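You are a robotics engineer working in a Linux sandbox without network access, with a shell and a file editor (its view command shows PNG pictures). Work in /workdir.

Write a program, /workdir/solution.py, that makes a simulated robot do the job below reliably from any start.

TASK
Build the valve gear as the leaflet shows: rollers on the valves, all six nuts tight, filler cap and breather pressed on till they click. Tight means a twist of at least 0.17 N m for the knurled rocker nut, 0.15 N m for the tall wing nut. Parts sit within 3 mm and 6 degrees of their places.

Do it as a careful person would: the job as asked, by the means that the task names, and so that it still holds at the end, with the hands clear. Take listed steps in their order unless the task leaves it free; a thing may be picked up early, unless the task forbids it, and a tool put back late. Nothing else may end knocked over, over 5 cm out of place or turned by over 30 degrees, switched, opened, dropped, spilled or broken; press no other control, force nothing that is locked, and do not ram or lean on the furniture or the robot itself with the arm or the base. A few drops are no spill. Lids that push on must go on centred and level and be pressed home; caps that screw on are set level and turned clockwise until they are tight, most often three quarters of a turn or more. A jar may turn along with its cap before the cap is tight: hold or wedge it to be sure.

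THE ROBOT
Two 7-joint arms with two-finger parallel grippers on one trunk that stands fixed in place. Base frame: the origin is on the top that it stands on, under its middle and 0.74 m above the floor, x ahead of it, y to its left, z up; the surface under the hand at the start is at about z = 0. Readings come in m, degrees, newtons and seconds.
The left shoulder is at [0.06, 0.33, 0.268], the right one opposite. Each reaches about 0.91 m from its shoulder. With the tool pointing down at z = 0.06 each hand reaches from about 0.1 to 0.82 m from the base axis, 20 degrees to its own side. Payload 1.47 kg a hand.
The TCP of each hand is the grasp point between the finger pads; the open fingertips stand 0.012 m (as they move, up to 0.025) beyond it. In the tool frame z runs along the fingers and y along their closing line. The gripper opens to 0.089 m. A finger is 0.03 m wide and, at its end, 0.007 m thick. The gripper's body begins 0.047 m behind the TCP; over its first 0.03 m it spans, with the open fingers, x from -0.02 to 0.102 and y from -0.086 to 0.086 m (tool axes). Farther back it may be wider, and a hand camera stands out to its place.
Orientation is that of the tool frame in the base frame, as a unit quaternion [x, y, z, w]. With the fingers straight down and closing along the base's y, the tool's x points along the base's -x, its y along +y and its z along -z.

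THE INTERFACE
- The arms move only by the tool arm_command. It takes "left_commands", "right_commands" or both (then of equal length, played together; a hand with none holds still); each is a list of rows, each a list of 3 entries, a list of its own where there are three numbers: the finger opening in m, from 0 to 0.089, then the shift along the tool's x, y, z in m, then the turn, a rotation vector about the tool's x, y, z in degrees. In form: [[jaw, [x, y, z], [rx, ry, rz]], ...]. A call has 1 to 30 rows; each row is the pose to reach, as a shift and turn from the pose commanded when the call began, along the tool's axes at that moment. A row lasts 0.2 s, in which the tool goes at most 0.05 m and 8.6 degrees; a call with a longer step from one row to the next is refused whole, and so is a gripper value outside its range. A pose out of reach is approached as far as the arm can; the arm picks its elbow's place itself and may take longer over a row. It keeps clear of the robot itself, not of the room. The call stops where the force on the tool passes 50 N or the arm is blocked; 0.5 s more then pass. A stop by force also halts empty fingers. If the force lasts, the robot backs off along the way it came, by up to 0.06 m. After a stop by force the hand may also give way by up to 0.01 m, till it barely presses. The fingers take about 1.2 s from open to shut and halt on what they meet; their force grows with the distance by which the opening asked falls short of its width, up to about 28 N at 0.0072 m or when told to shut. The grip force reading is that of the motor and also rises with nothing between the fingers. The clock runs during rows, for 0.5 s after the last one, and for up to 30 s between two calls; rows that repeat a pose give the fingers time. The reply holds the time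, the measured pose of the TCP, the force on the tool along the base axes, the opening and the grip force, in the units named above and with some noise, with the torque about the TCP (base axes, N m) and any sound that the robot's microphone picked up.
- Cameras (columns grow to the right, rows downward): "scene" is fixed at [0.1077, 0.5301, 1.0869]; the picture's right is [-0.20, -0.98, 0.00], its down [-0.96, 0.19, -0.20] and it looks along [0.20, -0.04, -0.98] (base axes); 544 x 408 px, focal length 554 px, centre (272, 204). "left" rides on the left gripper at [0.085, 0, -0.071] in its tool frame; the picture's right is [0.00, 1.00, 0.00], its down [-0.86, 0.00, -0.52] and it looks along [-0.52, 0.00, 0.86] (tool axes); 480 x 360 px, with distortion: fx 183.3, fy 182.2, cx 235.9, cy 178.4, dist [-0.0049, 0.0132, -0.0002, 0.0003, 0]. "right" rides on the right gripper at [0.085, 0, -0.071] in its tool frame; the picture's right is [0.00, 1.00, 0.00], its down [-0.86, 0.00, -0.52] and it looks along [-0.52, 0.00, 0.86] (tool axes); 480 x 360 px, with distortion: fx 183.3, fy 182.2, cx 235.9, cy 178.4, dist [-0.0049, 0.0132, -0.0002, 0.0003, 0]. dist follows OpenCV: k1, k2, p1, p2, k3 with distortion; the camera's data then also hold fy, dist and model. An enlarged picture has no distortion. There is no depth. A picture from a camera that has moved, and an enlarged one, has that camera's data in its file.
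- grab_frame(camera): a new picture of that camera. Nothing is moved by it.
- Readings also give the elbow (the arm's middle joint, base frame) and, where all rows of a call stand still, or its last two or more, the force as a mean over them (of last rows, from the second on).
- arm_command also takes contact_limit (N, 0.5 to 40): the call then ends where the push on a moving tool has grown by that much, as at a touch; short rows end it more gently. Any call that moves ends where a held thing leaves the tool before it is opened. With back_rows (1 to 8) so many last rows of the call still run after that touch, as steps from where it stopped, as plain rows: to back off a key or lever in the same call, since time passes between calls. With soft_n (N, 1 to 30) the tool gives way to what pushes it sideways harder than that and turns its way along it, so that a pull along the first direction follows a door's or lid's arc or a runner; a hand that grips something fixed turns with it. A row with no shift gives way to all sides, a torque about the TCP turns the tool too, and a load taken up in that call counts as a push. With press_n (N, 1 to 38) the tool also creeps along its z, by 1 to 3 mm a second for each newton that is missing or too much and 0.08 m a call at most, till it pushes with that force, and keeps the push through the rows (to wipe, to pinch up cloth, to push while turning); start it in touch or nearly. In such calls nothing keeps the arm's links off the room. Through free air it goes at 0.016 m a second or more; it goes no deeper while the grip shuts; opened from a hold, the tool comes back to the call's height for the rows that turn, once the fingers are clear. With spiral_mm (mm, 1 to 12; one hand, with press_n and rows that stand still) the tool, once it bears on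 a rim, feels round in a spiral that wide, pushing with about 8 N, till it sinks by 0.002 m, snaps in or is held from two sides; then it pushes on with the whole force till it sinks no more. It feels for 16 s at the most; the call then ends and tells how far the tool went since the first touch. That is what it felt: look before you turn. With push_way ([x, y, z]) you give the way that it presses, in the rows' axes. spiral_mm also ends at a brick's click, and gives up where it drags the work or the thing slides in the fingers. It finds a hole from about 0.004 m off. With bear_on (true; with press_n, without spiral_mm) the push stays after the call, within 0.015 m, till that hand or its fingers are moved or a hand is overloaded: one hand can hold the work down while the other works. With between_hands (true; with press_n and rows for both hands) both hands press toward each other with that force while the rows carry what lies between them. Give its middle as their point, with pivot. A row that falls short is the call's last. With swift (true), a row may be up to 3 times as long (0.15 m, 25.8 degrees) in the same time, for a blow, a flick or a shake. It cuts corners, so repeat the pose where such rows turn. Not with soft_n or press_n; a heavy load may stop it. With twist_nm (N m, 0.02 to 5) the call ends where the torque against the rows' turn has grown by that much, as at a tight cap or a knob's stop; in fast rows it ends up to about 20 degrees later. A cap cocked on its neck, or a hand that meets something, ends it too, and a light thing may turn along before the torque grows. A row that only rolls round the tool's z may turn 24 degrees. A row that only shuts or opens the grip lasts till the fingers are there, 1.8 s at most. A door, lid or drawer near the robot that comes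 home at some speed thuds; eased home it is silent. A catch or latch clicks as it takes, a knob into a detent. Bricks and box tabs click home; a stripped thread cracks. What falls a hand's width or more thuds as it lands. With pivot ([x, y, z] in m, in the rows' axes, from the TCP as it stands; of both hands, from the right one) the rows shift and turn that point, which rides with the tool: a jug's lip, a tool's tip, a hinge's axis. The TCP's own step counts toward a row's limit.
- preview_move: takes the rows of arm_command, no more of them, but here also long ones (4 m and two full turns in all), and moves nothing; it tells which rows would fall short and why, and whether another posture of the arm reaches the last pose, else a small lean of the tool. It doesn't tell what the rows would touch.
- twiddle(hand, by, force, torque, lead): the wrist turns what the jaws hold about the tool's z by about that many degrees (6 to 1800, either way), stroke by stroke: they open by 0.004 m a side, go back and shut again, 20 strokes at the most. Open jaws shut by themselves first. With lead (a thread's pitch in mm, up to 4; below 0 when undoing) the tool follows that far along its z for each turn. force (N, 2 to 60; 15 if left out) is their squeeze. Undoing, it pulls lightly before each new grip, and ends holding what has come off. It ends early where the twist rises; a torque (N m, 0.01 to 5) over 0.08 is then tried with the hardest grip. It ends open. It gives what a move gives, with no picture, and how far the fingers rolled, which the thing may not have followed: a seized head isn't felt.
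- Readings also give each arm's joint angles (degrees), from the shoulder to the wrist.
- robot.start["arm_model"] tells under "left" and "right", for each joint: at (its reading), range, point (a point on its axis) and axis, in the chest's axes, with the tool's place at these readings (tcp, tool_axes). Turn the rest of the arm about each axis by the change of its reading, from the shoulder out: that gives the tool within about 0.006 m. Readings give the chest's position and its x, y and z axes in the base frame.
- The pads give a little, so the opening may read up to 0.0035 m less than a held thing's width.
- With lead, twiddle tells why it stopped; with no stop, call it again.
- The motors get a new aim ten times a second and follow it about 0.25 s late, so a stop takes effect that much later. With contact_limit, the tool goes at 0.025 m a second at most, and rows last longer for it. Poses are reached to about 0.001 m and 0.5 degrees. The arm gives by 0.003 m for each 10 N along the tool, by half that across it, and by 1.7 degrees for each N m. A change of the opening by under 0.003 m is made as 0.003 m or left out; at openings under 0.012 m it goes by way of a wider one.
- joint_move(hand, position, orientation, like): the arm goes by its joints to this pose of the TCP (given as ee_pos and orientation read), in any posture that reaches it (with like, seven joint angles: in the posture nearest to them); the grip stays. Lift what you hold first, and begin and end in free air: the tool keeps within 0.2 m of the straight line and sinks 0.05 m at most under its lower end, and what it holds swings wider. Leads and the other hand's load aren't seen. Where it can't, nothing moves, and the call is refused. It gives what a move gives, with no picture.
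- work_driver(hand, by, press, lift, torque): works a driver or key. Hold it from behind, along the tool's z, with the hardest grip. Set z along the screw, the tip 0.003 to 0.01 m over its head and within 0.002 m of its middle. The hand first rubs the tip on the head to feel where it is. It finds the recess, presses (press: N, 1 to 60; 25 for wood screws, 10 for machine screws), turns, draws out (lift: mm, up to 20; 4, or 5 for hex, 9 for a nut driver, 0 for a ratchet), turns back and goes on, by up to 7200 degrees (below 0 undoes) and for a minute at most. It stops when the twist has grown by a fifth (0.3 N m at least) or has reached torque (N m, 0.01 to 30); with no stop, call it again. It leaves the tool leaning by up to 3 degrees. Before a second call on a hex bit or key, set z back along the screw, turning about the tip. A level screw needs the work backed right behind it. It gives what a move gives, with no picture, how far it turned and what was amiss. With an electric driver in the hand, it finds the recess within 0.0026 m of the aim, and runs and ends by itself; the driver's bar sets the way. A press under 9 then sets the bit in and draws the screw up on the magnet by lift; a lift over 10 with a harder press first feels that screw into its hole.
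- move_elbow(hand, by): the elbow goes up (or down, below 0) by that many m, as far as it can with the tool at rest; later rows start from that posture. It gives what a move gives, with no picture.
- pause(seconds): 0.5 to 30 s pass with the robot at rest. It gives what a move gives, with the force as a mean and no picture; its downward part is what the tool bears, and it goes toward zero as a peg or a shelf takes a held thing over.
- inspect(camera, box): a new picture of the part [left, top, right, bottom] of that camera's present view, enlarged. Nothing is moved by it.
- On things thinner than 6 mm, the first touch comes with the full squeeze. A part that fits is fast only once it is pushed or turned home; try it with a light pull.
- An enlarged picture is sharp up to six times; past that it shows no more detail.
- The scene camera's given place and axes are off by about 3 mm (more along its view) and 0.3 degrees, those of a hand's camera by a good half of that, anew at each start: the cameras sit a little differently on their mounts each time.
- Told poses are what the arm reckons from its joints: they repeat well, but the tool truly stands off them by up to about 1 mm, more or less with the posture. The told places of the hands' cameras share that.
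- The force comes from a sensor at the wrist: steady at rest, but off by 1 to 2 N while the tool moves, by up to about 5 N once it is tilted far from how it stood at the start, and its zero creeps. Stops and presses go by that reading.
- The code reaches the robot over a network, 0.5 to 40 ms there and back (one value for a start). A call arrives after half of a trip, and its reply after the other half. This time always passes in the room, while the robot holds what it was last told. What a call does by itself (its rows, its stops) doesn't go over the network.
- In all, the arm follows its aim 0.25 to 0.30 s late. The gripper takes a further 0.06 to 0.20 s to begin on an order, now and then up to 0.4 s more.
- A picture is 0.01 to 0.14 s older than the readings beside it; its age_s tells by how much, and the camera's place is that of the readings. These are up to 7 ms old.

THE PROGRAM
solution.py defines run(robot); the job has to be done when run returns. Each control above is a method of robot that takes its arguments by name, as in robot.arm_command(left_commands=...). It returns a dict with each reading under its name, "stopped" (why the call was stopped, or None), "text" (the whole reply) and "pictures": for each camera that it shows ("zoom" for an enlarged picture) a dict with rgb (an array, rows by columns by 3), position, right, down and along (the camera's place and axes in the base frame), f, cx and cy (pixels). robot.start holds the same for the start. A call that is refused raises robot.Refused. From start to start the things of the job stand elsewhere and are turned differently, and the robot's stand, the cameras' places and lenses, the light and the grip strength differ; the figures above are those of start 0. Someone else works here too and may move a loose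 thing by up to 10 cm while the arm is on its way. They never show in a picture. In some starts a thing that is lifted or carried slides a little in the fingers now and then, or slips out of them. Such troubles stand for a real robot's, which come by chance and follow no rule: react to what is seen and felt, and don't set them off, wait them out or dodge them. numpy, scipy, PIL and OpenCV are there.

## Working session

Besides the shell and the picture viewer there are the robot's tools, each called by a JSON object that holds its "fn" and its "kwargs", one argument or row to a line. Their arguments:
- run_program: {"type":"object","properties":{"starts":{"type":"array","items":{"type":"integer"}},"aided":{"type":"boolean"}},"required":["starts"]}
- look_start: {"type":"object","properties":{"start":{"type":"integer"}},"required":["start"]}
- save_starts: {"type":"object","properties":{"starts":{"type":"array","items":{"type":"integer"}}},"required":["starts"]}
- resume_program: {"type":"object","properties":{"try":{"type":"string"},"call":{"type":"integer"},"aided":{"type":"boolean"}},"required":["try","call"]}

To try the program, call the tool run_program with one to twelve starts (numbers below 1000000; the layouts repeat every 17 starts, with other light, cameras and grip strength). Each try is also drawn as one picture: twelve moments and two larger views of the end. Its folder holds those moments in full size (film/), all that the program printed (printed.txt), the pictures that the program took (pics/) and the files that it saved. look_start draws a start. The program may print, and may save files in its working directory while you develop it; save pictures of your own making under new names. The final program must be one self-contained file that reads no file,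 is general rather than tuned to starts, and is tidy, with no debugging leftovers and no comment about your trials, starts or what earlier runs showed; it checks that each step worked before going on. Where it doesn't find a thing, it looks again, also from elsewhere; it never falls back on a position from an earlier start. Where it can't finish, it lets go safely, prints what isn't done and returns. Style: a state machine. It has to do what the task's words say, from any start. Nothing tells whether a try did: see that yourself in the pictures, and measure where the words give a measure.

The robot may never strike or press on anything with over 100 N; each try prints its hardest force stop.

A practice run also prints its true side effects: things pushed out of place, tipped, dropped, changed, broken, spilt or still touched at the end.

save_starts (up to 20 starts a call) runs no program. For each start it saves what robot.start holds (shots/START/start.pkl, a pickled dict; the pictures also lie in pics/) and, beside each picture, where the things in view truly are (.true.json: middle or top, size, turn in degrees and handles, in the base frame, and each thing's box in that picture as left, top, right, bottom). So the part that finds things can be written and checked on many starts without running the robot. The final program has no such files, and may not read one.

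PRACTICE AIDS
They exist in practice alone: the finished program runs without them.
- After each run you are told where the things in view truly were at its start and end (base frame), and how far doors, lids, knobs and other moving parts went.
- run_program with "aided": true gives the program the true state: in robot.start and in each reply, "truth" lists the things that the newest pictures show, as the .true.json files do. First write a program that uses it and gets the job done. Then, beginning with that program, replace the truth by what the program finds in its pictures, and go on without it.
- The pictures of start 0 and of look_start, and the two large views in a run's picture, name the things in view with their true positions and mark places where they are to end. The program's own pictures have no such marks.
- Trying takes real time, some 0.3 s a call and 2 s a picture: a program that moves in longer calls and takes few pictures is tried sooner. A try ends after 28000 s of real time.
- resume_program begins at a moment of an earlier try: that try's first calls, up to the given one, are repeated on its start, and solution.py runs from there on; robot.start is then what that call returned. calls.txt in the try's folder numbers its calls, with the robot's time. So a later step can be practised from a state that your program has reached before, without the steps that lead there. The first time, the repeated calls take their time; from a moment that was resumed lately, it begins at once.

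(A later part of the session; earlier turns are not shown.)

```bash
cd /workdir && wc -l dev/src/* && cat dev/src/10_math.py dev/src/15_dbg.py dev/src/20_shapes.py dev/src/30_tables.py
```

```text
    90 dev/src/10_math.py
    39 dev/src/15_dbg.py
   222 dev/src/20_shapes.py
   165 dev/src/30_tables.py
   253 dev/src/40_vision.py
   121 dev/src/45_bench.py
   218 dev/src/47_search.py
   123 dev/src/50_arm.py
   248 dev/src/55_moves.py
   185 dev/src/60_plan.py
   487 dev/src/70_job.py
  2151 total
"""Builds the valve gear shown on the leaflet.

The hand camera finds every part by fitting its known shape to the edges in the pictures.
A state machine takes the parts in the leaflet's order through: find, pick, fit, fasten, check.
Lengths are in metres and angles in degrees, except in the tables of shapes (millimetres).
"""
import os; os.environ['OPENBLAS_NUM_THREADS'] = '1'  #DBG
import itertools
from collections import Counter
from dataclasses import dataclass, field
from enum import Enum, auto
from functools import cached_property, lru_cache

import cv2
import numpy as np
from scipy.spatial.transform import Rotation

cv2.setNumThreads(1)
MM = 0.001
X, Y, Z = np.eye(3)


# ---------------------------------------------------------------- poses (4 x 4 matrices)

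def pose(place=(0, 0, 0), axes=None):
    T = np.eye(4)
    T[:3, 3] = place
    if axes is not None:
        T[:3, :3] = axes
    return T


def spin(vector):
    """The rotation matrix of a rotation vector in degrees."""
    return Rotation.from_rotvec(vector, degrees=True).as_matrix()


def spin_of(axes):
    return Rotation.from_matrix(axes[:3, :3]).as_rotvec(degrees=True)


def turn(axis, degrees):
    return pose(axes=spin(axis * degrees))


def shift(x=0.0, y=0.0, z=0.0):
    return pose((x, y, z))


def inverse(T):
    return pose(-T[:3, :3].T @ T[:3, 3], T[:3, :3].T)


def carry(T, points):
    return np.asarray(points) @ T[:3, :3].T + T[:3, 3]


def nudge(T, step, about):
    """T after a shift step[:3] and a turn step[3:] (radians) about a point."""
    R = Rotation.from_rotvec(step[3:]).as_matrix()
    return pose(about + step[:3] - R @ about, R) @ T


def unit(v):
    return v / np.maximum(np.linalg.norm(v, axis=-1, keepdims=True), 1e-12)


def span(a, b=0.0):
    return float(np.linalg.norm(np.subtract(a, b)))


def wrap(degrees):
    return (degrees + 180) % 360 - 180


def yaw_of(T):
    return float(np.degrees(np.arctan2(T[1, 0], T[0, 0])))


def angle(a, b):
    return float(np.degrees(np.arccos(np.clip(unit(a) @ unit(b), -1, 1))))


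def tilt_of(T):
    return angle(T[:3, 2], Z)


def tool_down(yaw, pitch=0.0):
    """The tool pointing down with its camera towards yaw; a positive pitch lifts the camera's side."""
    return turn(Z, yaw) @ turn(Y, -pitch) @ turn(X, 180)
import time as _time, os as _os, pickle as _pickle  #DBG
_T0 = _time.time()  #DBG
def say(*a): print(*a, file=open('log.txt', 'a'))  #DBG
def show(T): return f'({T[0,3]*1e3:.1f},{T[1,3]*1e3:.1f},{T[2,3]*1e3:.1f}) yaw {yaw_of(T):.1f} tilt {min(tilt_of(T), 180 - tilt_of(T)):.1f}{"v" if tilt_of(T) > 90 else ""}'  #DBG
def trace(arm, rows, options): open('trace.txt', 'a').write(f"{arm.reply['t']:.1f} {_time.time()-_T0:.0f} {arm.side[0]} n{len(rows)} {options or ''} {show(arm.T)} w{arm.width} F{arm.force.tolist()} T{arm.reply[arm.side+'_torque']} q{np.round(arm.q).astype(int).tolist()} " + ' | '.join(l[:300] for l in arm.reply['text'].split('\n') if not l.startswith(('left', 'right', 'chest', 't:'))) + '\n')  #DBG
def note_picture(arm, p, reply):  #DBG
    p.name = int(max((f.split('_')[0] for f in _os.listdir('pics')), key=int))  #DBG
    p.truth = reply.get('truth')  #DBG
    open('pictures.txt', 'a').write(repr(dict(n=p.name, t=arm.reply['t'], tool=arm.T.round(5).tolist(), width=arm.width, mount=arm.mount.round(5).tolist(), truth=p.truth)) + '\n')  #DBG
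class _Pack(_pickle.Pickler):  #DBG
    def persistent_id(s, o):  #DBG
        if isinstance(o, Kind): return ('kind', LEAFLET_ORDER.index(o))  #DBG
        if isinstance(o, State): return ('state', o.name)  #DBG
        if isinstance(o, Picture): return ('eye', o.T.tolist())  #DBG
        if o is s.robot: return ('robot', 0)  #DBG
        if o is s.shape: return ('shape', 0)  #DBG
    def reducer_override(s, o):  #DBG
        if isinstance(o, type) and o.__name__ in globals() and globals()[o.__name__] is o and o.__module__ == Kind.__module__: return eval, (o.__name__,)  #DBG
        return NotImplemented  #DBG
class _Unpack(_pickle.Unpickler):  #DBG
    def persistent_load(s, i):  #DBG
        if i[0] == 'eye': p = Picture.__new__(Picture); p.T = np.array(i[1]); return p  #DBG
        return LEAFLET_ORDER[i[1]] if i[0] == 'kind' else State[i[1]] if i[0] == 'state' else s.robot if i[0] == 'robot' else Bench(s.feet).robot  #DBG
    def find_class(s, m, n): return (lambda name: globals()[name]) if n == 'eval' else super().find_class(m, n)  #DBG
def checkpoint(job, state):  #DBG
    import io, zlib; f = io.BytesIO(); p = _Pack(f); p.robot, p.shape = job.arm.robot, job.bench.robot  #DBG
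    keep = [(a, a.reply, a.lens) for a in (job.arm, job.idle_arm)]  #DBG
    for a, r, l in keep: a.reply, a.lens = {k: v for k, v in r.items() if k not in ('pictures', 'arm_model', 'truth')}, dict(l, rgb=np.zeros((360, 480, 0), np.uint8))  #DBG
    p.dump((job, state))  #DBG
    for a, r, l in keep: a.reply, a.lens = r, l  #DBG
    _pickle.dump(dict(t=job.arm.reply['t'], state=state.name, steps=len(job.steps), feet=job.bench.feet, blob=zlib.compress(f.getvalue())), open('states.pkl', 'ab'))  #DBG
def restore(d, robot=None):  #DBG
    import io, zlib; u = _Unpack(io.BytesIO(zlib.decompress(d['blob']))); u.robot, u.feet = robot, d['feet']  #DBG
    return u.load()  #DBG
def true_of(picture, part):  #DBG
    c = [t for t in picture.truth or [] if part.kind.name.split()[-1] in t['name'].split() and ('guide' in t['name']) == ('guide' in part.kind.name) and ('nut' in t['name']) == ('nut' in part.kind.name)]  #DBG
    if not c: return ''  #DBG
    t = min(c, key=lambda t: span(t['centre'], part.centre))  #DBG
    return f"{((np.array(t['centre']) - part.centre) / MM).round(1)} yaw {wrap(t['yaw'] + 90 - yaw_of(part.T)):.0f} tilt {t.get('tilt')}/{tilt_of(part.T):.1f}"  #DBG


# ---------------------------------------------------------------- solids and shapes

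@dataclass
class Solid:
    """A rounded rectangle drawn out along its own z; a cylinder when the rounding is full."""
    T: np.ndarray
    half: np.ndarray
    radius: float
    colour: str


def block(xs, ys, zs, colour, radius=0.0):
    ends = np.array([xs, ys, zs], float) * MM
    return Solid(pose(ends.mean(1)), np.abs(ends[:, 1] - ends[:, 0]) / 2, radius * MM, colour)


def slab(x, y, length, width, zs, colour, radius=0.0):
    return block((x - length / 2, x + length / 2), (y - width / 2, y + width / 2), zs, colour, radius)


def drum(x, y, diameter, zs, colour):
    return slab(x, y, diameter, diameter, zs, colour, diameter / 2)


def moved(T, solid):
    return Solid(T @ solid.T, solid.half, solid.radius, solid.colour)


class Solids:
    """Many solids as arrays, for distances and lines of sight."""

    def __init__(self, frames, half, radius, opaque):
        self.frames, self.half, self.radius, self.opaque = frames, half, radius, opaque

    @staticmethod
    def of(solids):
        return Solids(np.array([s.T for s in solids]).reshape(-1, 4, 4),
                      np.array([s.half for s in solids]).reshape(-1, 3),
                      np.array([s.radius for s in solids]), np.array([s.colour != "clear" for s in solids], bool))

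    def __add__(self, other):
        return Solids(*(np.concatenate([getattr(self, k), getattr(other, k)])
                        for k in ("frames", "half", "radius", "opaque")))

    def __getitem__(self, which):
        return Solids(self.frames[which], self.half[which], self.radius[which], self.opaque[which])

    def __len__(self):
        return len(self.radius)

    def at(self, T):
        return Solids(T @ self.frames, self.half, self.radius, self.opaque)

    def local(self, points):
        return (points[None] - self.frames[:, None, :3, 3]) @ self.frames[:, :3, :3]

    def distances(self, points):
        """Signed distance from each solid (rows) to each point (columns)."""
        q = np.abs(self.local(points)) - self.half[:, None]
        r = self.radius[:, None]
        u, v, w = q[..., 0] + r, q[..., 1] + r, q[..., 2]
        flat = np.hypot(np.maximum(u, 0), np.maximum(v, 0)) + np.minimum(np.maximum(u, v), 0) - r
        return np.hypot(np.maximum(flat, 0), np.maximum(w, 0)) + np.minimum(np.maximum(flat, w), 0)

    def distance(self, points):
        if not len(self):
            return np.full(len(points), np.inf)
        return self.distances(points).min(0)

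    def near(self, points, within):
        return self[self.distances(np.atleast_2d(points)).min(1) < within] if len(self) else self

    def hide(self, points, eye, own=None):
        """Which points are hidden from the eye; own[i] is a solid that does not count for point i."""
        if not len(self) or not len(points):
            return np.zeros(len(points), bool)
        middle = self.frames[:, :3, 3] - eye
        rays = unit(points - eye)
        along = middle @ rays.T
        close = (middle ** 2).sum(1)[:, None] - along ** 2 < (self.half ** 2).sum(1)[:, None]
        s, p = np.nonzero(close & self.opaque[:, None])
        if own is not None:
            s, p = s[own[p] != s], p[own[p] != s]
        axes = self.frames[s, :3, :3]
        start = np.einsum("ni,nij->nj", points[p] - self.frames[s, :3, 3], axes)
        way = np.einsum("ni,nij->nj", eye - points[p], axes) + 1e-12
        is_round = self.radius[s] > 0.99 * self.half[s, :2].max(1)
        half = self.half[s] - 0.2 * MM - np.outer(np.where(is_round, 0, 0.2 * self.radius[s]), (1, 1, 0))
        a, b = (-half - start) / way, (half - start) / way
        enter, leave = np.maximum(np.minimum(a, b).max(1), 0), np.minimum(np.maximum(a, b).min(1), 1)
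        t = np.clip(-(start * way)[:, :2].sum(1) / (way[:, :2] ** 2).sum(1), enter, leave)
        off_axis = np.linalg.norm((start + t[:, None] * way)[:, :2], axis=1)
        hit = (enter < leave) & (~is_round | (off_axis < half[:, 0]))
        return np.bincount(p[hit], minlength=len(points)) > 0


def outline(solid, step):
    """Points round a solid's cross-section, about a step apart, and the outward normals there."""
    a, b = solid.half[:2] - solid.radius
    points, normals = [], []
    for k, (sx, sy) in enumerate(((1, 1), (-1, 1), (-1, -1), (1, -1))):
        n = int(np.ceil(np.pi / 2 * solid.radius / step))
        for t in (k + (np.arange(n) + 0.5) / max(n, 1)) * np.pi / 2:
            normals.append(np.array([np.cos(t), np.sin(t), 0]))
            points.append(np.array([sx * a, sy * b, 0]) + solid.radius * normals[-1])
        normal = np.round(spin(Z * 90 * (k + 1)) @ X)
        length = 2 * (b if k % 2 else a)
        n = int(round(length / step))
        for t in (np.arange(n) + 0.5) / max(n, 1):
            normals.append(normal)
            points.append(np.array([sx * a, sy * b, 0]) + solid.radius * normal + t * length * np.cross(Z, normal))
    return np.array(points), np.array(normals)


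def spread(half, step):
    n = max(1, int(round(2 * half / step)))
    return ((np.arange(n) + 0.5) / n * 2 - 1) * half


class Shape:
    """Solids and the rims of their holes, sampled into edge points and skin points.

    holes: (x, y, z, diameter, +1 or -1 for the way that the face looks), in millimetres.
    """

    def __init__(self, solids, holes=(), step=1.5):
        self.list, self.solids, self.step = solids, Solids.of(solids), step * MM
        self.holes = np.array(holes, float).reshape(-1, 5) * (MM, MM, MM, MM, 1)

    @cached_property
    def edges(self):
        """Rows of: point, tangent, the normals of the two faces that meet there, is-smooth, solid's index."""
        rows = []

        def add(T, point, tangent, one, other, smooth, index):
            parts = np.broadcast_arrays(point, tangent, one, other)
            rows.append(np.column_stack([carry(T, parts[0])] + [v @ T[:3, :3].T for v in parts[1:]]
                                        + [np.tile((smooth, index), (len(parts[0]), 1))]))

        for i, s in enumerate(self.list):
            if s.colour == "clear":
                continue
            points, normals = outline(s, self.step)
            for side in (-1, 1):
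                add(s.T, points + side * s.half[2] * Z, np.cross(Z, normals), normals, side * Z, 0, i)
            heights = np.outer(spread(s.half[2], self.step), Z)
            facet = 10 if s.radius else 90
            for t in np.arange(facet / 2, 360, facet):
                normal, one, other = (spin(Z * (t + d)) @ X for d in (0, -facet / 2, facet / 2))
                foot = np.sign(normal) * (s.half - s.radius) + s.radius * normal
                add(s.T, foot * (1, 1, 0) + heights, Z, one, other, s.radius > 0, i)
        for x, y, z, diameter, side in self.holes:
            points, normals = outline(drum(0, 0, diameter / MM, (0, 0), ""), 0.4 * self.step)
            add(shift(x, y, z), points, np.cross(Z, normals), side * Z, side * Z, 0, -1)
        rows = np.vstack(rows)
        point, one, other = rows[:, :3], rows[:, 6:9], rows[:, 9:12]
        buried = self.solids.distance(point) < -0.1 * MM
        flush = np.zeros(len(rows), bool)
        for a, b in ((one, other), (other, one)):
            flush |= ((self.solids.distance(point + 0.2 * MM * (a - b)) < 0) & (rows[:, 13] >= 0)
                      & (self.solids.distance(point + 0.2 * MM * (a + b)) > 0) & (rows[:, 12] == 0)
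                      & (self.solids.distance(point + 0.2 * MM * (b - a)) > 0))
        return rows[~buried & ~flush]

    @cached_property
    def skin(self):
        """Points on the outer surface, their normals, colours and solids' indices."""
        points, normals, owners = [], [], []
        step = 1.4 * self.step
        for i, s in enumerate(self.list):
            rim, out = outline(s, step)
            grid = np.array([(x, y, 0) for x in spread(s.half[0], step) for y in spread(s.half[1], step)])
            grid = grid[self.solids[[i]].distance(carry(s.T, grid)) < 0]
            faces = [(rim + z * Z, out) for z in spread(s.half[2], step)]
            faces += [(grid + side * s.half[2] * Z, np.tile(side * Z, (len(grid), 1))) for side in (-1, 1)]
            for p, n in faces:
                points.append(carry(s.T, p))
                normals.append(n @ s.T[:3, :3].T)
                owners.append(np.full(len(p), i))
        points, normals, owners = np.vstack(points), np.vstack(normals), np.concatenate(owners)
        keep = self.solids.distance(points + 0.2 * MM * normals) > 0
        for x, y, z, diameter, _ in self.holes:
            keep &= (np.hypot(points[:, 0] - x, points[:, 1] - y) > diameter / 2) | (abs(points[:, 2] - z) > 0.1 * MM)
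        colours = np.array([s.colour for s in self.list])[owners]
        return points[keep], normals[keep], colours[keep], owners[keep]

    @cached_property
    def cloud(self):
        """Points all over the surface, corners included, for collision checks."""
        return np.vstack([self.skin[0], self.edges[self.edges[:, 12] == 0, :3]])

    @cached_property
    def centre(self):
        return (self.cloud.min(0) + self.cloud.max(0)) / 2

    @cached_property
    def reach(self):
        return float(np.linalg.norm(self.cloud - self.centre, axis=1).max())

    def edges_seen(self, T, eye, others=None):
        """Points and tangents of the edges that an eye sees when the shape is at T."""
        e, own_eye = self.edges, carry(inverse(T), eye)
        sight = own_eye - e[:, :3]
        one, other = (e[:, 6:9] * sight).sum(1) > 0, (e[:, 9:12] * sight).sum(1) > 0
        e = e[np.where(e[:, 12] > 0, one != other, one | other)]
        e = e[~self.solids.hide(e[:, :3], own_eye, e[:, 13])]
        points, tangents = carry(T, e[:, :3]), e[:, 3:6] @ T[:3, :3].T
        seen = ~others.hide(points, eye) if others is not None else slice(None)
        return points[seen], tangents[seen]

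    def skin_seen(self, T, eye, others=None):
        """Points, colours and weights (the share of their area that faces the eye) of the skin in view."""
        points, normals, colours, owners = self.skin
        own_eye = carry(inverse(T), eye)
        facing = (normals * unit(own_eye - points)).sum(1)
        seen = np.nonzero((facing > 0.15) & (colours != "clear"))[0]
        seen = seen[~self.solids.hide(points[seen], own_eye, owners[seen])]
        if others is not None:
            seen = seen[~others.hide(carry(T, points[seen]), eye)]
        return carry(T, points[seen]), colours[seen], facing[seen]


# ---------------------------------------------------------------- the things of the job (millimetres)
# A part's frame has its origin in the middle of its underside and z up as it is fitted.
# The station's frame is the head's: on the bench under its middle, the pushrods towards +x.

VALVES = (-60, -20, 20, 60)
END_STUDS = (-96, 96)
NUT_PITCH, WING_PITCH = 1.25 * MM, 1.0 * MM

ROD = Shape([drum(0, 0, 7.8, (0, 69), "steel")])
GUIDE = Shape([slab(0, 0, 16, 58, (0, 10), "cream", 4.2)],
              [(0, y, z, 9, side) for y in (-20, 20) for z, side in ((0, -1), (10, 1))])
ROCKER = Shape([block((-21, 30.5), (-7.5, 7.5), (6.2, 16), "gold", 2.5),
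                *(block((-9.5, 9.5), (s * 7.5, s * 10.2), (0, 16), "gold") for s in (-1, 1)),
                *(block((-29.5, -21), (s * 4.5, s * 7.5), (6.8, 15.3), "gold") for s in (-1, 1)),
                moved(shift(-25 * MM, 0, 11 * MM) @ turn(X, 90), drum(0, 0, 10, (-4.3, 4.3), "steel")),
                drum(25, 0, 8.2, (16, 19), "black")],
               [(0, 0, 16, 8.6, 1), (0, 0, 6.2, 8.6, -1)])
NUT = Shape([drum(0, 0, 22, (4, 14.8), "black"), drum(0, 0, 13.5, (0, 4), "black")],
            [(0, 0, 14.8, 9.3, 1), (0, 0, 0, 9, -1)], 1.2)
GASKET = Shape([*(block((s * 38.8, s * 47), (-76, 76), (0, 4), "cork") for s in (-1, 1)),
                *(block((-47, 47), (s * 76, s * 106), (0, 4), "cork") for s in (-1, 1))],
               [(0, y, z, 7, side) for y in END_STUDS for z, side in ((0, -1), (4, 1))], 2.5)
COVER = Shape([*(block((-47, 47), (s * 76.3, s * 106), (0, 4.4), "red") for s in (-1, 1)),
               *(block((s * 39.5, s * 47), (-76.3, 76.3), (0, 4.4), "red") for s in (-1, 1)),
               slab(0, 0, 84, 158, (5, 62), "clear"),
               *(block((s * 38, s * 43), (-79.8, 79.8), (59, 61.3), "red") for s in (-1, 1)),
               *(block((-38, 38), (s * 74.5, s * 79.8), (59, 61.3), "red") for s in (-1, 1)),
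               drum(0, 0, 27.6, (63, 84.3), "red"),
               drum(0, -52, 19.7, (62, 64), "red"), drum(0, -52, 11.6, (64, 74.2), "red")],
              [(0, y, 4.4, 7, 1) for y in END_STUDS] + [(0, 0, 84.3, 20, 1)], 2.5)
WING_NUT = Shape([drum(0, 0, 14, (0, 22.5), "steel"), drum(0, 0, 9.8, (22.5, 65), "steel"),
                  slab(0, 0, 37.5, 7.7, (65, 77), "steel", 2.5)])
CAP = Shape([drum(0, 0, 37.4, (0, 15.5), "yellow")], [(0, 0, 0, 28, -1)])
BREATHER = Shape([drum(0, 0, 18.2, (0, 12), "black"), drum(0, 0, 27, (12, 28.4), "blue"),
                  drum(0, 0, 28.4, (28.4, 30.4), "steel"), drum(0, 0, 23.8, (32, 32.5), "steel")])

HEAD = Shape([slab(0, 0, 125, 233, (0, 5.5), "dark", 6), slab(0, 0, 96, 214, (5.5, 42.5), "dark", 8),
              slab(0, 0, 96, 214, (42.5, 50), "cream", 8),
              *(slab(0, y, 14.7, 14.7, (50, 83.8), "steel") for y in VALVES),
              *(drum(0, y, 8, (83.8, 106), "steel") for y in VALVES),
              *(drum(-25, y, 19.3, (50, 77), "blue") for y in VALVES),
              *(drum(-25, y, 21, (77, 79), "black") for y in VALVES),
              *(drum(-25, y, 6.5, (79, 83.2), "steel") for y in VALVES),
              *(drum(0, y, 5.6, (50, 74.3), "steel") for y in END_STUDS)],
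             [(25, y, 50, 8.4, 1) for y in VALVES], 2.5)
HOLDER = Shape([slab(0, -222, 124, 156, (0, 22), "dark", 4)], step=3)
TRAY = Shape([slab(5.5, 221.7, 139, 155.5, (0, 4), "dark", 4),
              *(slab(37.2, 222 + y, 53.7, 14.2, (4, 13.7), "cream") for y in VALVES),
              *(drum(37.2, 222 + y, 6.2, (13.7, 21), "steel") for y in VALVES),
              *(drum(-34, 222 + y, 6.2, (4, 11), "steel") for y in VALVES)], step=2.5)
RACK = Shape([slab(160.2, 185, 107.5, 223.5, (0, 4), "dark", 4),
              *(slab(160.2, 186 + y, 104.5, 10.5, (4, 11.5), "cream") for y in (-86, 86)),
              *(drum(160.2, 186 + y, 5.2, (4, 18), "steel") for y in END_STUDS)], step=2.5)
STATION = Shape(HEAD.list + HOLDER.list + TRAY.list, step=4)
LEAFLET = Shape([moved(shift(0.245, 0, 0) @ turn(Y, 25), block((0, 6), (-210, 210), (0, 310), "cream"))], step=10)


@dataclass
class Grip:
    """Where the pads can pinch a part (mm): the middle of the closing line, the width there, the headings
    of the tool in the part's frame, and how far the fingertips may reach past that line."""
    middle: tuple
    width: float
    headings: tuple
    depths: tuple
    cost: float = 0.0


@dataclass(eq=False)
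class Kind:
    """A kind of part and how it is fitted."""
    name: str
    shape: Shape
    tint: str
    seats: list  # where such parts are fitted, in the station's frame
    entry: float  # how high above its seat it meets the rim of its hole or the tip of its stud
    grips: list
    rests: list  # the ways it can lie
    leans: tuple  # by how many degrees it may lean on something
    twins: tuple = ()  # turns that leave it as it was
    is_round: bool = False
    homes: list = field(default_factory=list)  # where such parts stand ready, if they have a stand
    slant: float = 0.0  # how far the tool may lean from the part's axis while fitting it
    fall: float = 0.0  # how far above its seat the fingers have to let go
    leeway: float = MM  # the gap that the open fingers keep from other things at the seat
    plain: float = 0.5  # the share of its edges that show when it is there
    fastening: str = ""
    torque: float = 0.0

    @property
    def is_small(self):
        return self.shape.reach < 0.05


def places(x, ys, z):
    return [shift(x * MM, y * MM, z * MM) for y in ys]


UPRIGHT, ON_SIDE, OTHER_SIDE, OVERTURNED = (turn(X, a) for a in (0, 90, -90, 180))
HALF_TURN = turn(Z, 180)
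ANY_WAY, EITHER_WAY = [UPRIGHT, ON_SIDE, OVERTURNED], (HALF_TURN, OVERTURNED, HALF_TURN @ OVERTURNED)
ACROSS_Y, ACROSS_X, ALL_ROUND = (0, 180), (90, 270), tuple(range(0, 360, 15))

RODS = Kind("pushrod", ROD, "steel", places(25, VALVES, 14.5), 0.0355,
            [Grip((0, 0, 62), 8, ALL_ROUND, (7, 3))], [ON_SIDE], (10,), (OVERTURNED,), True,
            homes=places(36, (-281, -241, -201, -161), 4.5), slant=56, plain=0.35)
GUIDES = Kind("pushrod guide", GUIDE, "cream", places(25, (-40, 40), 50), 0.034,
              [Grip((0, 0, 5), 58, ACROSS_Y, (3, 1)), Grip((0, 0, 5), 16, ACROSS_X, (3, 1), 0.5)],
              [UPRIGHT, turn(Y, 90)], (18,), EITHER_WAY, slant=21)
ROCKERS = Kind("rocker", ROCKER, "gold", places(0, VALVES, 77.8), 0.0232,
               [Grip((0, 0, 10), 21, ACROSS_Y, (6, 3, 1)), Grip((0.5, 0, 11), 60, ACROSS_X, (5, 3), 1.5)],
               ANY_WAY + [OTHER_SIDE], (18,), slant=36)
NUTS = Kind("knurled nut", NUT, "black", places(0, VALVES, 94), 0.013,
            [Grip((0, 0, 9.5), 22, ALL_ROUND, (3.5, 1))], ANY_WAY, (20, 40), is_round=True,
            fastening="twiddle", torque=0.17)
GASKETS = Kind("gasket", GASKET, "cork", places(0, [0], 50), 0.025,
               [Grip((x, 0, 2), 8, ACROSS_X, (3, 0.8)) for x in (-43, 43)], [UPRIGHT], (5,), EITHER_WAY,
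               slant=5, fall=0.013, leeway=-MM)
COVERS = Kind("cover", COVER, "red", places(0, [0], 54), 0.021,
              [Grip((0, 0, 76), 28, ALL_ROUND, (8,))], [UPRIGHT], (5,), slant=11, plain=0.4)
WING_NUTS = Kind("wing nut", WING_NUT, "steel", places(0, END_STUDS, 58.4), 0.0166,
                 [Grip((0, 0, 73), 8, ACROSS_Y, (7,))], [ON_SIDE], (10,), (HALF_TURN,),
                 homes=places(-36, (-276, -166), 22), plain=0.35, fastening="strokes", torque=0.15)
BREATHERS = Kind("breather", BREATHER, "cream", places(0, [-52], 118.4), 0.011,
                 [Grip((0, 0, 23), 28, ALL_ROUND, (8, 4))], ANY_WAY, (15, 30), is_round=True, fastening="press")
CAPS = Kind("filler cap", CAP, "yellow", places(0, [0], 129.4), 0.01,
            [Grip((0, 0, 8.5), 37.4, ALL_ROUND, (5, 2))], ANY_WAY, (15,), is_round=True, fastening="press")
LEAFLET_ORDER = (RODS, GUIDES, ROCKERS, NUTS, GASKETS, COVERS, WING_NUTS, BREATHERS, CAPS)


# ---------------------------------------------------------------- the gripper (tool frame)

CAMERA = pose((0.085, 0, -0.071), spin(Y * -31.2) @ spin(Z * 90))
WIDEST = 0.089


def fingertip(opening):
    """How far the fingertips stand beyond the TCP."""
    return np.sqrt(0.055 ** 2 - (opening / 2 - 0.009) ** 2) - 0.03


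def strut(a, b, width, thickness):
    """A link of the gripper between two points (y, z)."""
    (ya, za), (yb, zb) = a, b
    lean = np.degrees(np.arctan2(ya - yb, zb - za))
    return moved(shift(0, ya * MM, za * MM) @ turn(X, lean),
                 slab(0, 0, width, thickness, (-4, span(a, b) + 4), "black"))


@lru_cache(maxsize=None)
def gripper(opening_mm, shut_to_mm=None):
    """The gripper's solids; with shut_to_mm, all that its fingers sweep while they shut that far."""
    half, inner = opening_mm / 2, (opening_mm if shut_to_mm is None else shut_to_mm) / 2
    tip = fingertip(2 * inner * MM) / MM
    solids = [block((-24, 35), (-54, 54), (-150, -46), "steel"), block((-58, -24), (-35, 35), (-150, -78), "black"),
              drum(0, 0, 90, (-290, -150), "steel"), block((66, 103), (-20, 20), (-112, -54), "clear"),
              block((35, 70), (-20, 20), (-150, -95), "clear")]
    for s in (-1, 1):
        solids += [block((-15, 15), (s * inner, s * (half + 7)), (tip - 38, tip), "black"),
                   block((-8, 8), (s * (half + 7), s * (half + 13.5)), (tip - 45, tip - 10), "black"),
                   strut((s * (half + 8), tip - 44), (s * (half + 44), tip - 68), 22, 16),
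                   strut((s * (half + 8), tip - 44), (s * 20, -68), 26, 12)]
    return Solids.of(solids)
```

```bash
cd /workdir && cat dev/src/45_bench.py dev/src/60_plan.py
```

```text
# ---------------------------------------------------------------- what is known to be on the bench

@dataclass(eq=False)
class Part:
    kind: Kind
    T: np.ndarray
    clarity: float = 1.5  # how plainly it last showed
    measured: bool = False
    fitted: bool = False
    setbacks: int = 0
    failed_grasps: list = field(default_factory=list)

    @property
    def shape(self):
        return self.kind.shape

    @property
    def centre(self):
        return carry(self.T, self.shape.centre)

    @property
    def is_sure(self):
        return self.clarity > 1


class Bench:
    """The station's pose, the parts found so far and the robot's own fixed pieces."""

    def __init__(self, feet):
        self.feet, self.station, self.parts = feet, None, []
        self.mirages = []  # places at which a close look showed nothing
        base = [drum(0, 0, 126, (0, 12), "steel"), drum(0, 0, 96, (12, 300), "steel"),
                block((-108, -40), (-30, 30), (0, 45), "steel")]
        self.robot = Shape([drum(0, 0, 90, (0, 110), "steel")]
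                           + [moved(pose(foot), solid) for foot in feet for solid in base], step=6)

    def bodies(self, *but):
        """The shapes and poses of all things but some parts or fixed shapes."""
        fixed = [(shape, self.station) for shape in (HEAD, HOLDER, TRAY, RACK, LEAFLET)
                 if self.station is not None and shape not in but]
        return [(self.robot, pose())] + fixed + [(p.shape, p.T) for p in self.parts if p not in but]

    def solids(self, *but):
        return sum((shape.solids.at(T) for shape, T in self.bodies(*but)), Solids.of([]))

    def loose(self, kind=None):
        return [part for part in self.parts if not part.fitted and kind in (None, part.kind)]

    def neighbours(self, part, within):
        """The loose parts that come so near to a part, the nearest first."""
        solids = part.shape.solids.at(part.T)
        gaps = {other: solids.distance(carry(other.T, other.shape.cloud[::5])).min() for other in self.loose()}
        return sorted((other for other in gaps if other is not part and gaps[other] < within), key=gaps.get)

    def unsure(self):
        return [part for part in self.parts if not part.is_sure]

    def surplus(self, kind):
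        return sum(part.kind is kind and part.is_sure for part in self.parts) - len(kind.seats)

    def missing(self):
        return [kind for kind in LEAFLET_ORDER if self.surplus(kind) < 0]

    def note(self, part):
        """Takes a part into the list, in place of less plain guesses at the same thing; tells whether it did."""
        rivals = [other for other in self.loose() if span(other.centre[:2], part.centre[:2]) < (
            0.012 if other.is_sure and part.is_sure else 0.025)]
        if (part.clarity < 0.6 or any(other.is_sure or other.clarity > part.clarity for other in rivals)
                or not part.is_sure and any(span(place[:2], part.centre[:2]) < 0.02 for place in self.mirages)):
            return False
        self.parts = [other for other in self.parts if other not in rivals] + [part]
        return True

    def covers(self, points):
        """Which points lie on this station's share of the bench."""
        x, y, _ = carry(inverse(self.station), points).T
        return ((x > -0.33) & (x < np.where(y < 0.22, 0.245, 0.32)) & (y > -0.33) & (y < 0.4)
                & (self.robot.solids.distance(points) > 0.004))

    def floor(self, point):
        """The height of the bench, or of the plate on it, under a point."""
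        plates = Solids.of([HEAD.list[0], HEAD.list[2], HOLDER.list[0], *TRAY.list[:5], *RACK.list[:3]]).at(self.station)
        under = (np.abs(plates.local(point[None]))[:, 0, :2] < plates.half[:, :2]).all(1)
        return max((plates.frames[:, 2, 3] + plates.half[:, 2])[under], default=0.0)

    def levelled(self, shape, T):
        """The pose nearest to T in which the shape lies squarely on the floor under it."""
        up = max(np.vstack([T[:3, :3].T, -T[:3, :3].T]), key=lambda axis: axis[2])
        T = centred(shape, swung(up, Z) @ pose(axes=T[:3, :3]), carry(T, shape.centre))
        return shift(z=self.floor(carry(T, shape.centre)) - carry(T, shape.cloud)[:, 2].min()) @ T

    def resting(self, shape, turned, picture, pixel):
        """The pose of a shape, turned so, whose centre a pixel shows if it lies on the floor."""
        height = carry(turned, shape.centre)[2] - carry(turned, shape.cloud)[:, 2].min()
        floor = self.floor(picture.on_level(pixel, height + 0.01))
        return centred(shape, turned, picture.on_level(pixel, height + floor * (floor < 0.03)))

    def obstacles(self, *but):
        return Obstacles([carry(T, shape.cloud) for shape, T in self.bodies(*but)])


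class Obstacles:
    """Points on the surfaces of things, to measure gaps against."""

    def __init__(self, clouds):
        self.clouds = [(cloud, cloud.min(0), cloud.max(0)) for cloud in clouds]

    def gap(self, solids, most=0.02):
        """The gap between the solids and the nearest thing, the bench top included, up to most."""
        extent = (np.abs(solids.frames[:, :3, :3]) * solids.half[:, None]).sum(2)
        low, high = solids.frames[:, :3, 3] - extent, solids.frames[:, :3, 3] + extent
        gap = min(most, low[:, 2].min())
        for cloud, cloud_low, cloud_high in self.clouds:
            close = ((low - most < cloud_high) & (high + most > cloud_low)).all(1)
            if close.any():
                inside = ((cloud > low[close].min(0) - most) & (cloud < high[close].max(0) + most)).all(1)
                if inside.any():
                    gap = min(gap, solids[close].distances(cloud[inside]).min())
        return gap


# ---------------------------------------------------------------- choosing how to take a part and put it down

PITCHES = sorted({sign * p for p in (0, 10, 20, 35, 45, 55, 70, 90, 110, 125, 145, 160, 180) for sign in (1, -1)})
STEEPEST = 58
BACK_OFF = 0.045


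@dataclass(eq=False)
class Grasp:
    """The tool's pose in a part's frame. It is square if the part's axis is the tool's."""
    G: np.ndarray
    width: float
    pitch: float
    is_square: bool
    cost: float


@lru_cache(maxsize=None)
def grasps(kind):
    found = []
    for grip in kind.grips:
        spots = [(0, depth, 0.4 * k) for k, depth in enumerate(grip.depths)]
        spots += [(side * aside, 4, cost) for aside, cost in ((7, 1.0), (10.5, 1.8)) for side in (-1, 1)]
        for heading, pitch, (aside, depth, cost) in itertools.product(grip.headings, PITCHES, spots):
            G = (pose(np.array(grip.middle) * MM) @ tool_down(heading, pitch)
                 @ shift(aside * MM, 0, depth * MM - fingertip(grip.width * MM)))
            found.append(Grasp(G, grip.width * MM, pitch, pitch == aside == 0, grip.cost + cost))
    return found


def lean_of(tool):
    return 180 - tilt_of(tool)


def likenesses(kind, T, step=15):
    """All poses in which a part stands as it does at T."""
    turns = [turn(Z, a) for a in range(0, 360, step)] if kind.is_round else [UPRIGHT]
    return [T @ twin @ turned for twin in (UPRIGHT, *kind.twins) for turned in turns]


def tidied(kind, T):
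    """The same pose with the part's z as high as its twins allow and, if it is round, its y level."""
    T = max((centred(kind.shape, T @ twin, carry(T, kind.shape.centre)) for twin in (UPRIGHT, *kind.twins)),
            key=lambda twin: round(twin[2, 2], 3))
    return T @ turn(Z, np.degrees(np.arctan2(-T[2, 1], -T[2, 0]))) if kind.is_round and abs(T[2, 2]) < 0.999 else T


def nearest_likeness(kind, target, T):
    """The pose, of those in which a part stands as at target, to which it turns least from T."""
    twins = [centred(kind.shape, target @ twin, carry(target, kind.shape.centre)) for twin in (UPRIGHT, *kind.twins)]
    if kind.is_round:
        twins = [pose(twin[:3, 3], swung(T[:3, 2], twin[:3, 2])[:3, :3] @ T[:3, :3]) for twin in twins]
    return min(twins, key=lambda twin: span(spin_of(twin @ inverse(T))))


@dataclass
class Stance:
    """A pose of the tool at a part, the opening with which the fingers come or go, and how awkward it all is."""
    T: np.ndarray
    opening: float
    cost: float
    grasp: Grasp = None


def stance(tool, width, way_out, obstacles, clearances, leeway=MM):
    """The stance at a tool pose with the widest clearance (mm a side) that leaves the way out free, or None."""
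    for k, clearance in enumerate(clearances):
        opening = min(round(width / MM + 2 * clearance), 88)
        body = gripper(opening, round(width / MM))
        gap = obstacles.gap(body.at(tool), 0.005)
        if gap > leeway and all(obstacles.gap(body.at(pose(way_out * d) @ tool), 0.005) > leeway
                                for d in (0.008, 0.02, 0.04)):
            return Stance(tool, opening * MM, 0.3 * k + max(0.0, 1 - gap / 0.003))
    return None


def easiest(arm, stances, path_of):
    """The stances that the arm can take along a path of poses, the least awkward first."""
    if not stances:
        return []
    postures, strains = arm.chain.postures([path_of(s) for s in stances], arm.q)
    for s, cost in zip(stances, 0.7 * strains + effort(arm.q, postures)):
        s.cost += cost
    return sorted((s for s, strain in zip(stances, strains) if strain < HARD), key=lambda s: s.cost)


def seat_path(kind, tool):
    """The poses that fitting takes the tool through: over the work, down, and round if it has to screw."""
    return [shift(z=0.07) @ tool, tool] + [tool @ turn(Z, a) for a in (60, 120, 180) if kind.torque]


def at_seat(arm, kind, seat, G, width, obstacles):
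    """The best stance for fitting a part that is held at G (the tool's pose in the part's frame), or None."""
    tools = [shift(z=kind.fall) @ centred(kind.shape, T, carry(seat, kind.shape.centre)) @ G for T in likenesses(kind, seat)]
    stances = [stance(tool, width, Z, obstacles, (4, 2), kind.leeway) for tool in tools if lean_of(tool) < kind.slant + 4]
    return next(iter(easiest(arm, [s for s in stances if s], lambda s: seat_path(kind, s.T))), None)


def free_spots(bench, part, near):
    """A few places on the bare bench, near a point, with room round them for a part and the hand."""
    spots = carry(bench.station, box_of_shifts((200, 280, 0), 20)) * (1, 1, 0)
    solids = bench.solids(part)
    room = np.min([solids.distance(spots + height * Z) for height in (0.003, 0.06)], 0) - part.shape.reach
    reach = np.linalg.norm(spots - bench.feet[0], axis=1)
    cost = np.linalg.norm(spots - near, axis=1) + 6 * np.maximum(0, 0.06 - room) + 4 * np.maximum(0, 0.24 - reach)
    chosen = []
    for i in np.argsort(cost):
        if len(chosen) < 3 and room[i] > 0.012 and all(span(spots[i], spot) > 0.06 for spot in chosen):
            chosen.append(spots[i])
    return chosen


def at_rest(arm, part, G, width, rests, spots, obstacles):
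    """The best stance for laying a part that is held at G on one of the spots, in one of these ways, or None.
    Where the hand cannot lean far enough, the part is let go a little askew and above the bench, to settle."""
    shape, stances = part.shape, []
    for rest, spot in itertools.product(rests, spots):
        turned = min((rest @ twin for twin in likenesses(part.kind, UPRIGHT)), key=lambda way: lean_of(way @ G))
        tool = turned @ G
        for askew, drop in ((0, 0), (0, 3), (12, 2), (0, 6), (24, 2), (12, 6), (24, 7)):
            eased = between(turned, swung(tool[:3, 2], -Z) @ turned, min(1.0, askew / (lean_of(tool) + 1e-6)))
            lowest = carry(eased, shape.cloud)[:, 2].min() - carry(eased, shape.centre)[2]
            T = centred(shape, eased, spot + ((drop + 1) * MM - lowest) * Z)
            if lean_of(T @ G) < STEEPEST and stance(T @ G, width, Z, Obstacles([]), (6,)):
                for yaw in range(0, 360, 30):
                    found = stance(about_centre(shape, T, yaw * Z) @ G, width, Z, obstacles, (6,))
                    if found:
                        found.cost += askew / 12 + drop / 4
                        stances.append(found)
                break
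    return next(iter(easiest(arm, stances, lambda s: [shift(z=0.06) @ s.T, s.T])), None)


def at_part(arm, part, choice, obstacles):
    """Yields stances for taking a part by one of some grasps, roughly the best first."""
    def cost(grasp):
        return (grasp.cost + lean_of(part.T @ grasp.G) / 50 + min(abs(grasp.pitch), 180 - abs(grasp.pitch)) / 80
                + sum(2.5 * max(0.3, 1 - span(spin_of(part.T @ grasp.G @ inverse(T))) / 35) - 0.75 for T in part.failed_grasps))

    choice, batch = sorted((g for g in choice if (part.T[2] @ g.G[:, 2]) < -np.cos(np.radians(STEEPEST))), key=cost), []
    for grasp in choice:
        tool = part.T @ grasp.G
        found = stance(tool, grasp.width, -tool[:3, 2], obstacles, (6, 3.5, 2))
        if found:
            found.grasp, found.cost = grasp, found.cost + cost(grasp)
            batch.append(found)
        if len(batch) == 48 or grasp is choice[-1]:
            yield from easiest(arm, batch, lambda s: [s.T @ shift(z=-BACK_OFF), s.T])
            batch = []


def plan_fitting(arm, part, seat, obstacles):
    """A stance from which the part can be taken straight to its seat, or None."""
    choice = [g for g in grasps(part.kind) if (abs(g.pitch) <= part.kind.slant if part.kind.slant else g.is_square)]
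    for found in itertools.islice(at_part(arm, part, choice, obstacles), 24):
        if at_seat(arm, part.kind, seat, found.grasp.G, found.grasp.width, obstacles) and arm.reaches(found.T):
            return found
    return None


def plan_moving(arm, part, obstacles):
    """A stance from which the part can be laid on a free spot, upright or at least a quarter turn nearer to that."""
    kind, spots = part.kind, free_spots(arm.bench, part, part.centre)[:1]
    for rests in ([UPRIGHT], [ON_SIDE, OTHER_SIDE] if tilt_of(part.T) > 110 else []):
        choice = [g for g in grasps(kind)
                  if any(lean_of(rest @ g.G) < STEEPEST + 24 or rest is not UPRIGHT and kind.is_round for rest in rests)]
        plans = []
        for found in itertools.islice(at_part(arm, part, choice, obstacles), 100):
            if plans and found.cost > plans[0][0]:
                break
            laid = at_rest(arm, part, found.grasp.G, found.grasp.width, rests, spots, obstacles)
            if laid:
                plans = sorted(plans + [(found.cost + max(0.0, laid.cost - 1), found)], key=lambda plan: plan[0])
        for _, found in plans[:5]:
            if arm.reaches(found.T):
                return found
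    return None


def lies_on(upper, lower):
    """Whether lifting the lower part would lift the upper one."""
    cloud = carry(upper.T, upper.shape.cloud)
    return any(lower.shape.solids.at(shift(z=z) @ lower.T).distance(cloud).min() < -2 * MM for z in (0.006, 0.014, 0.03))
```

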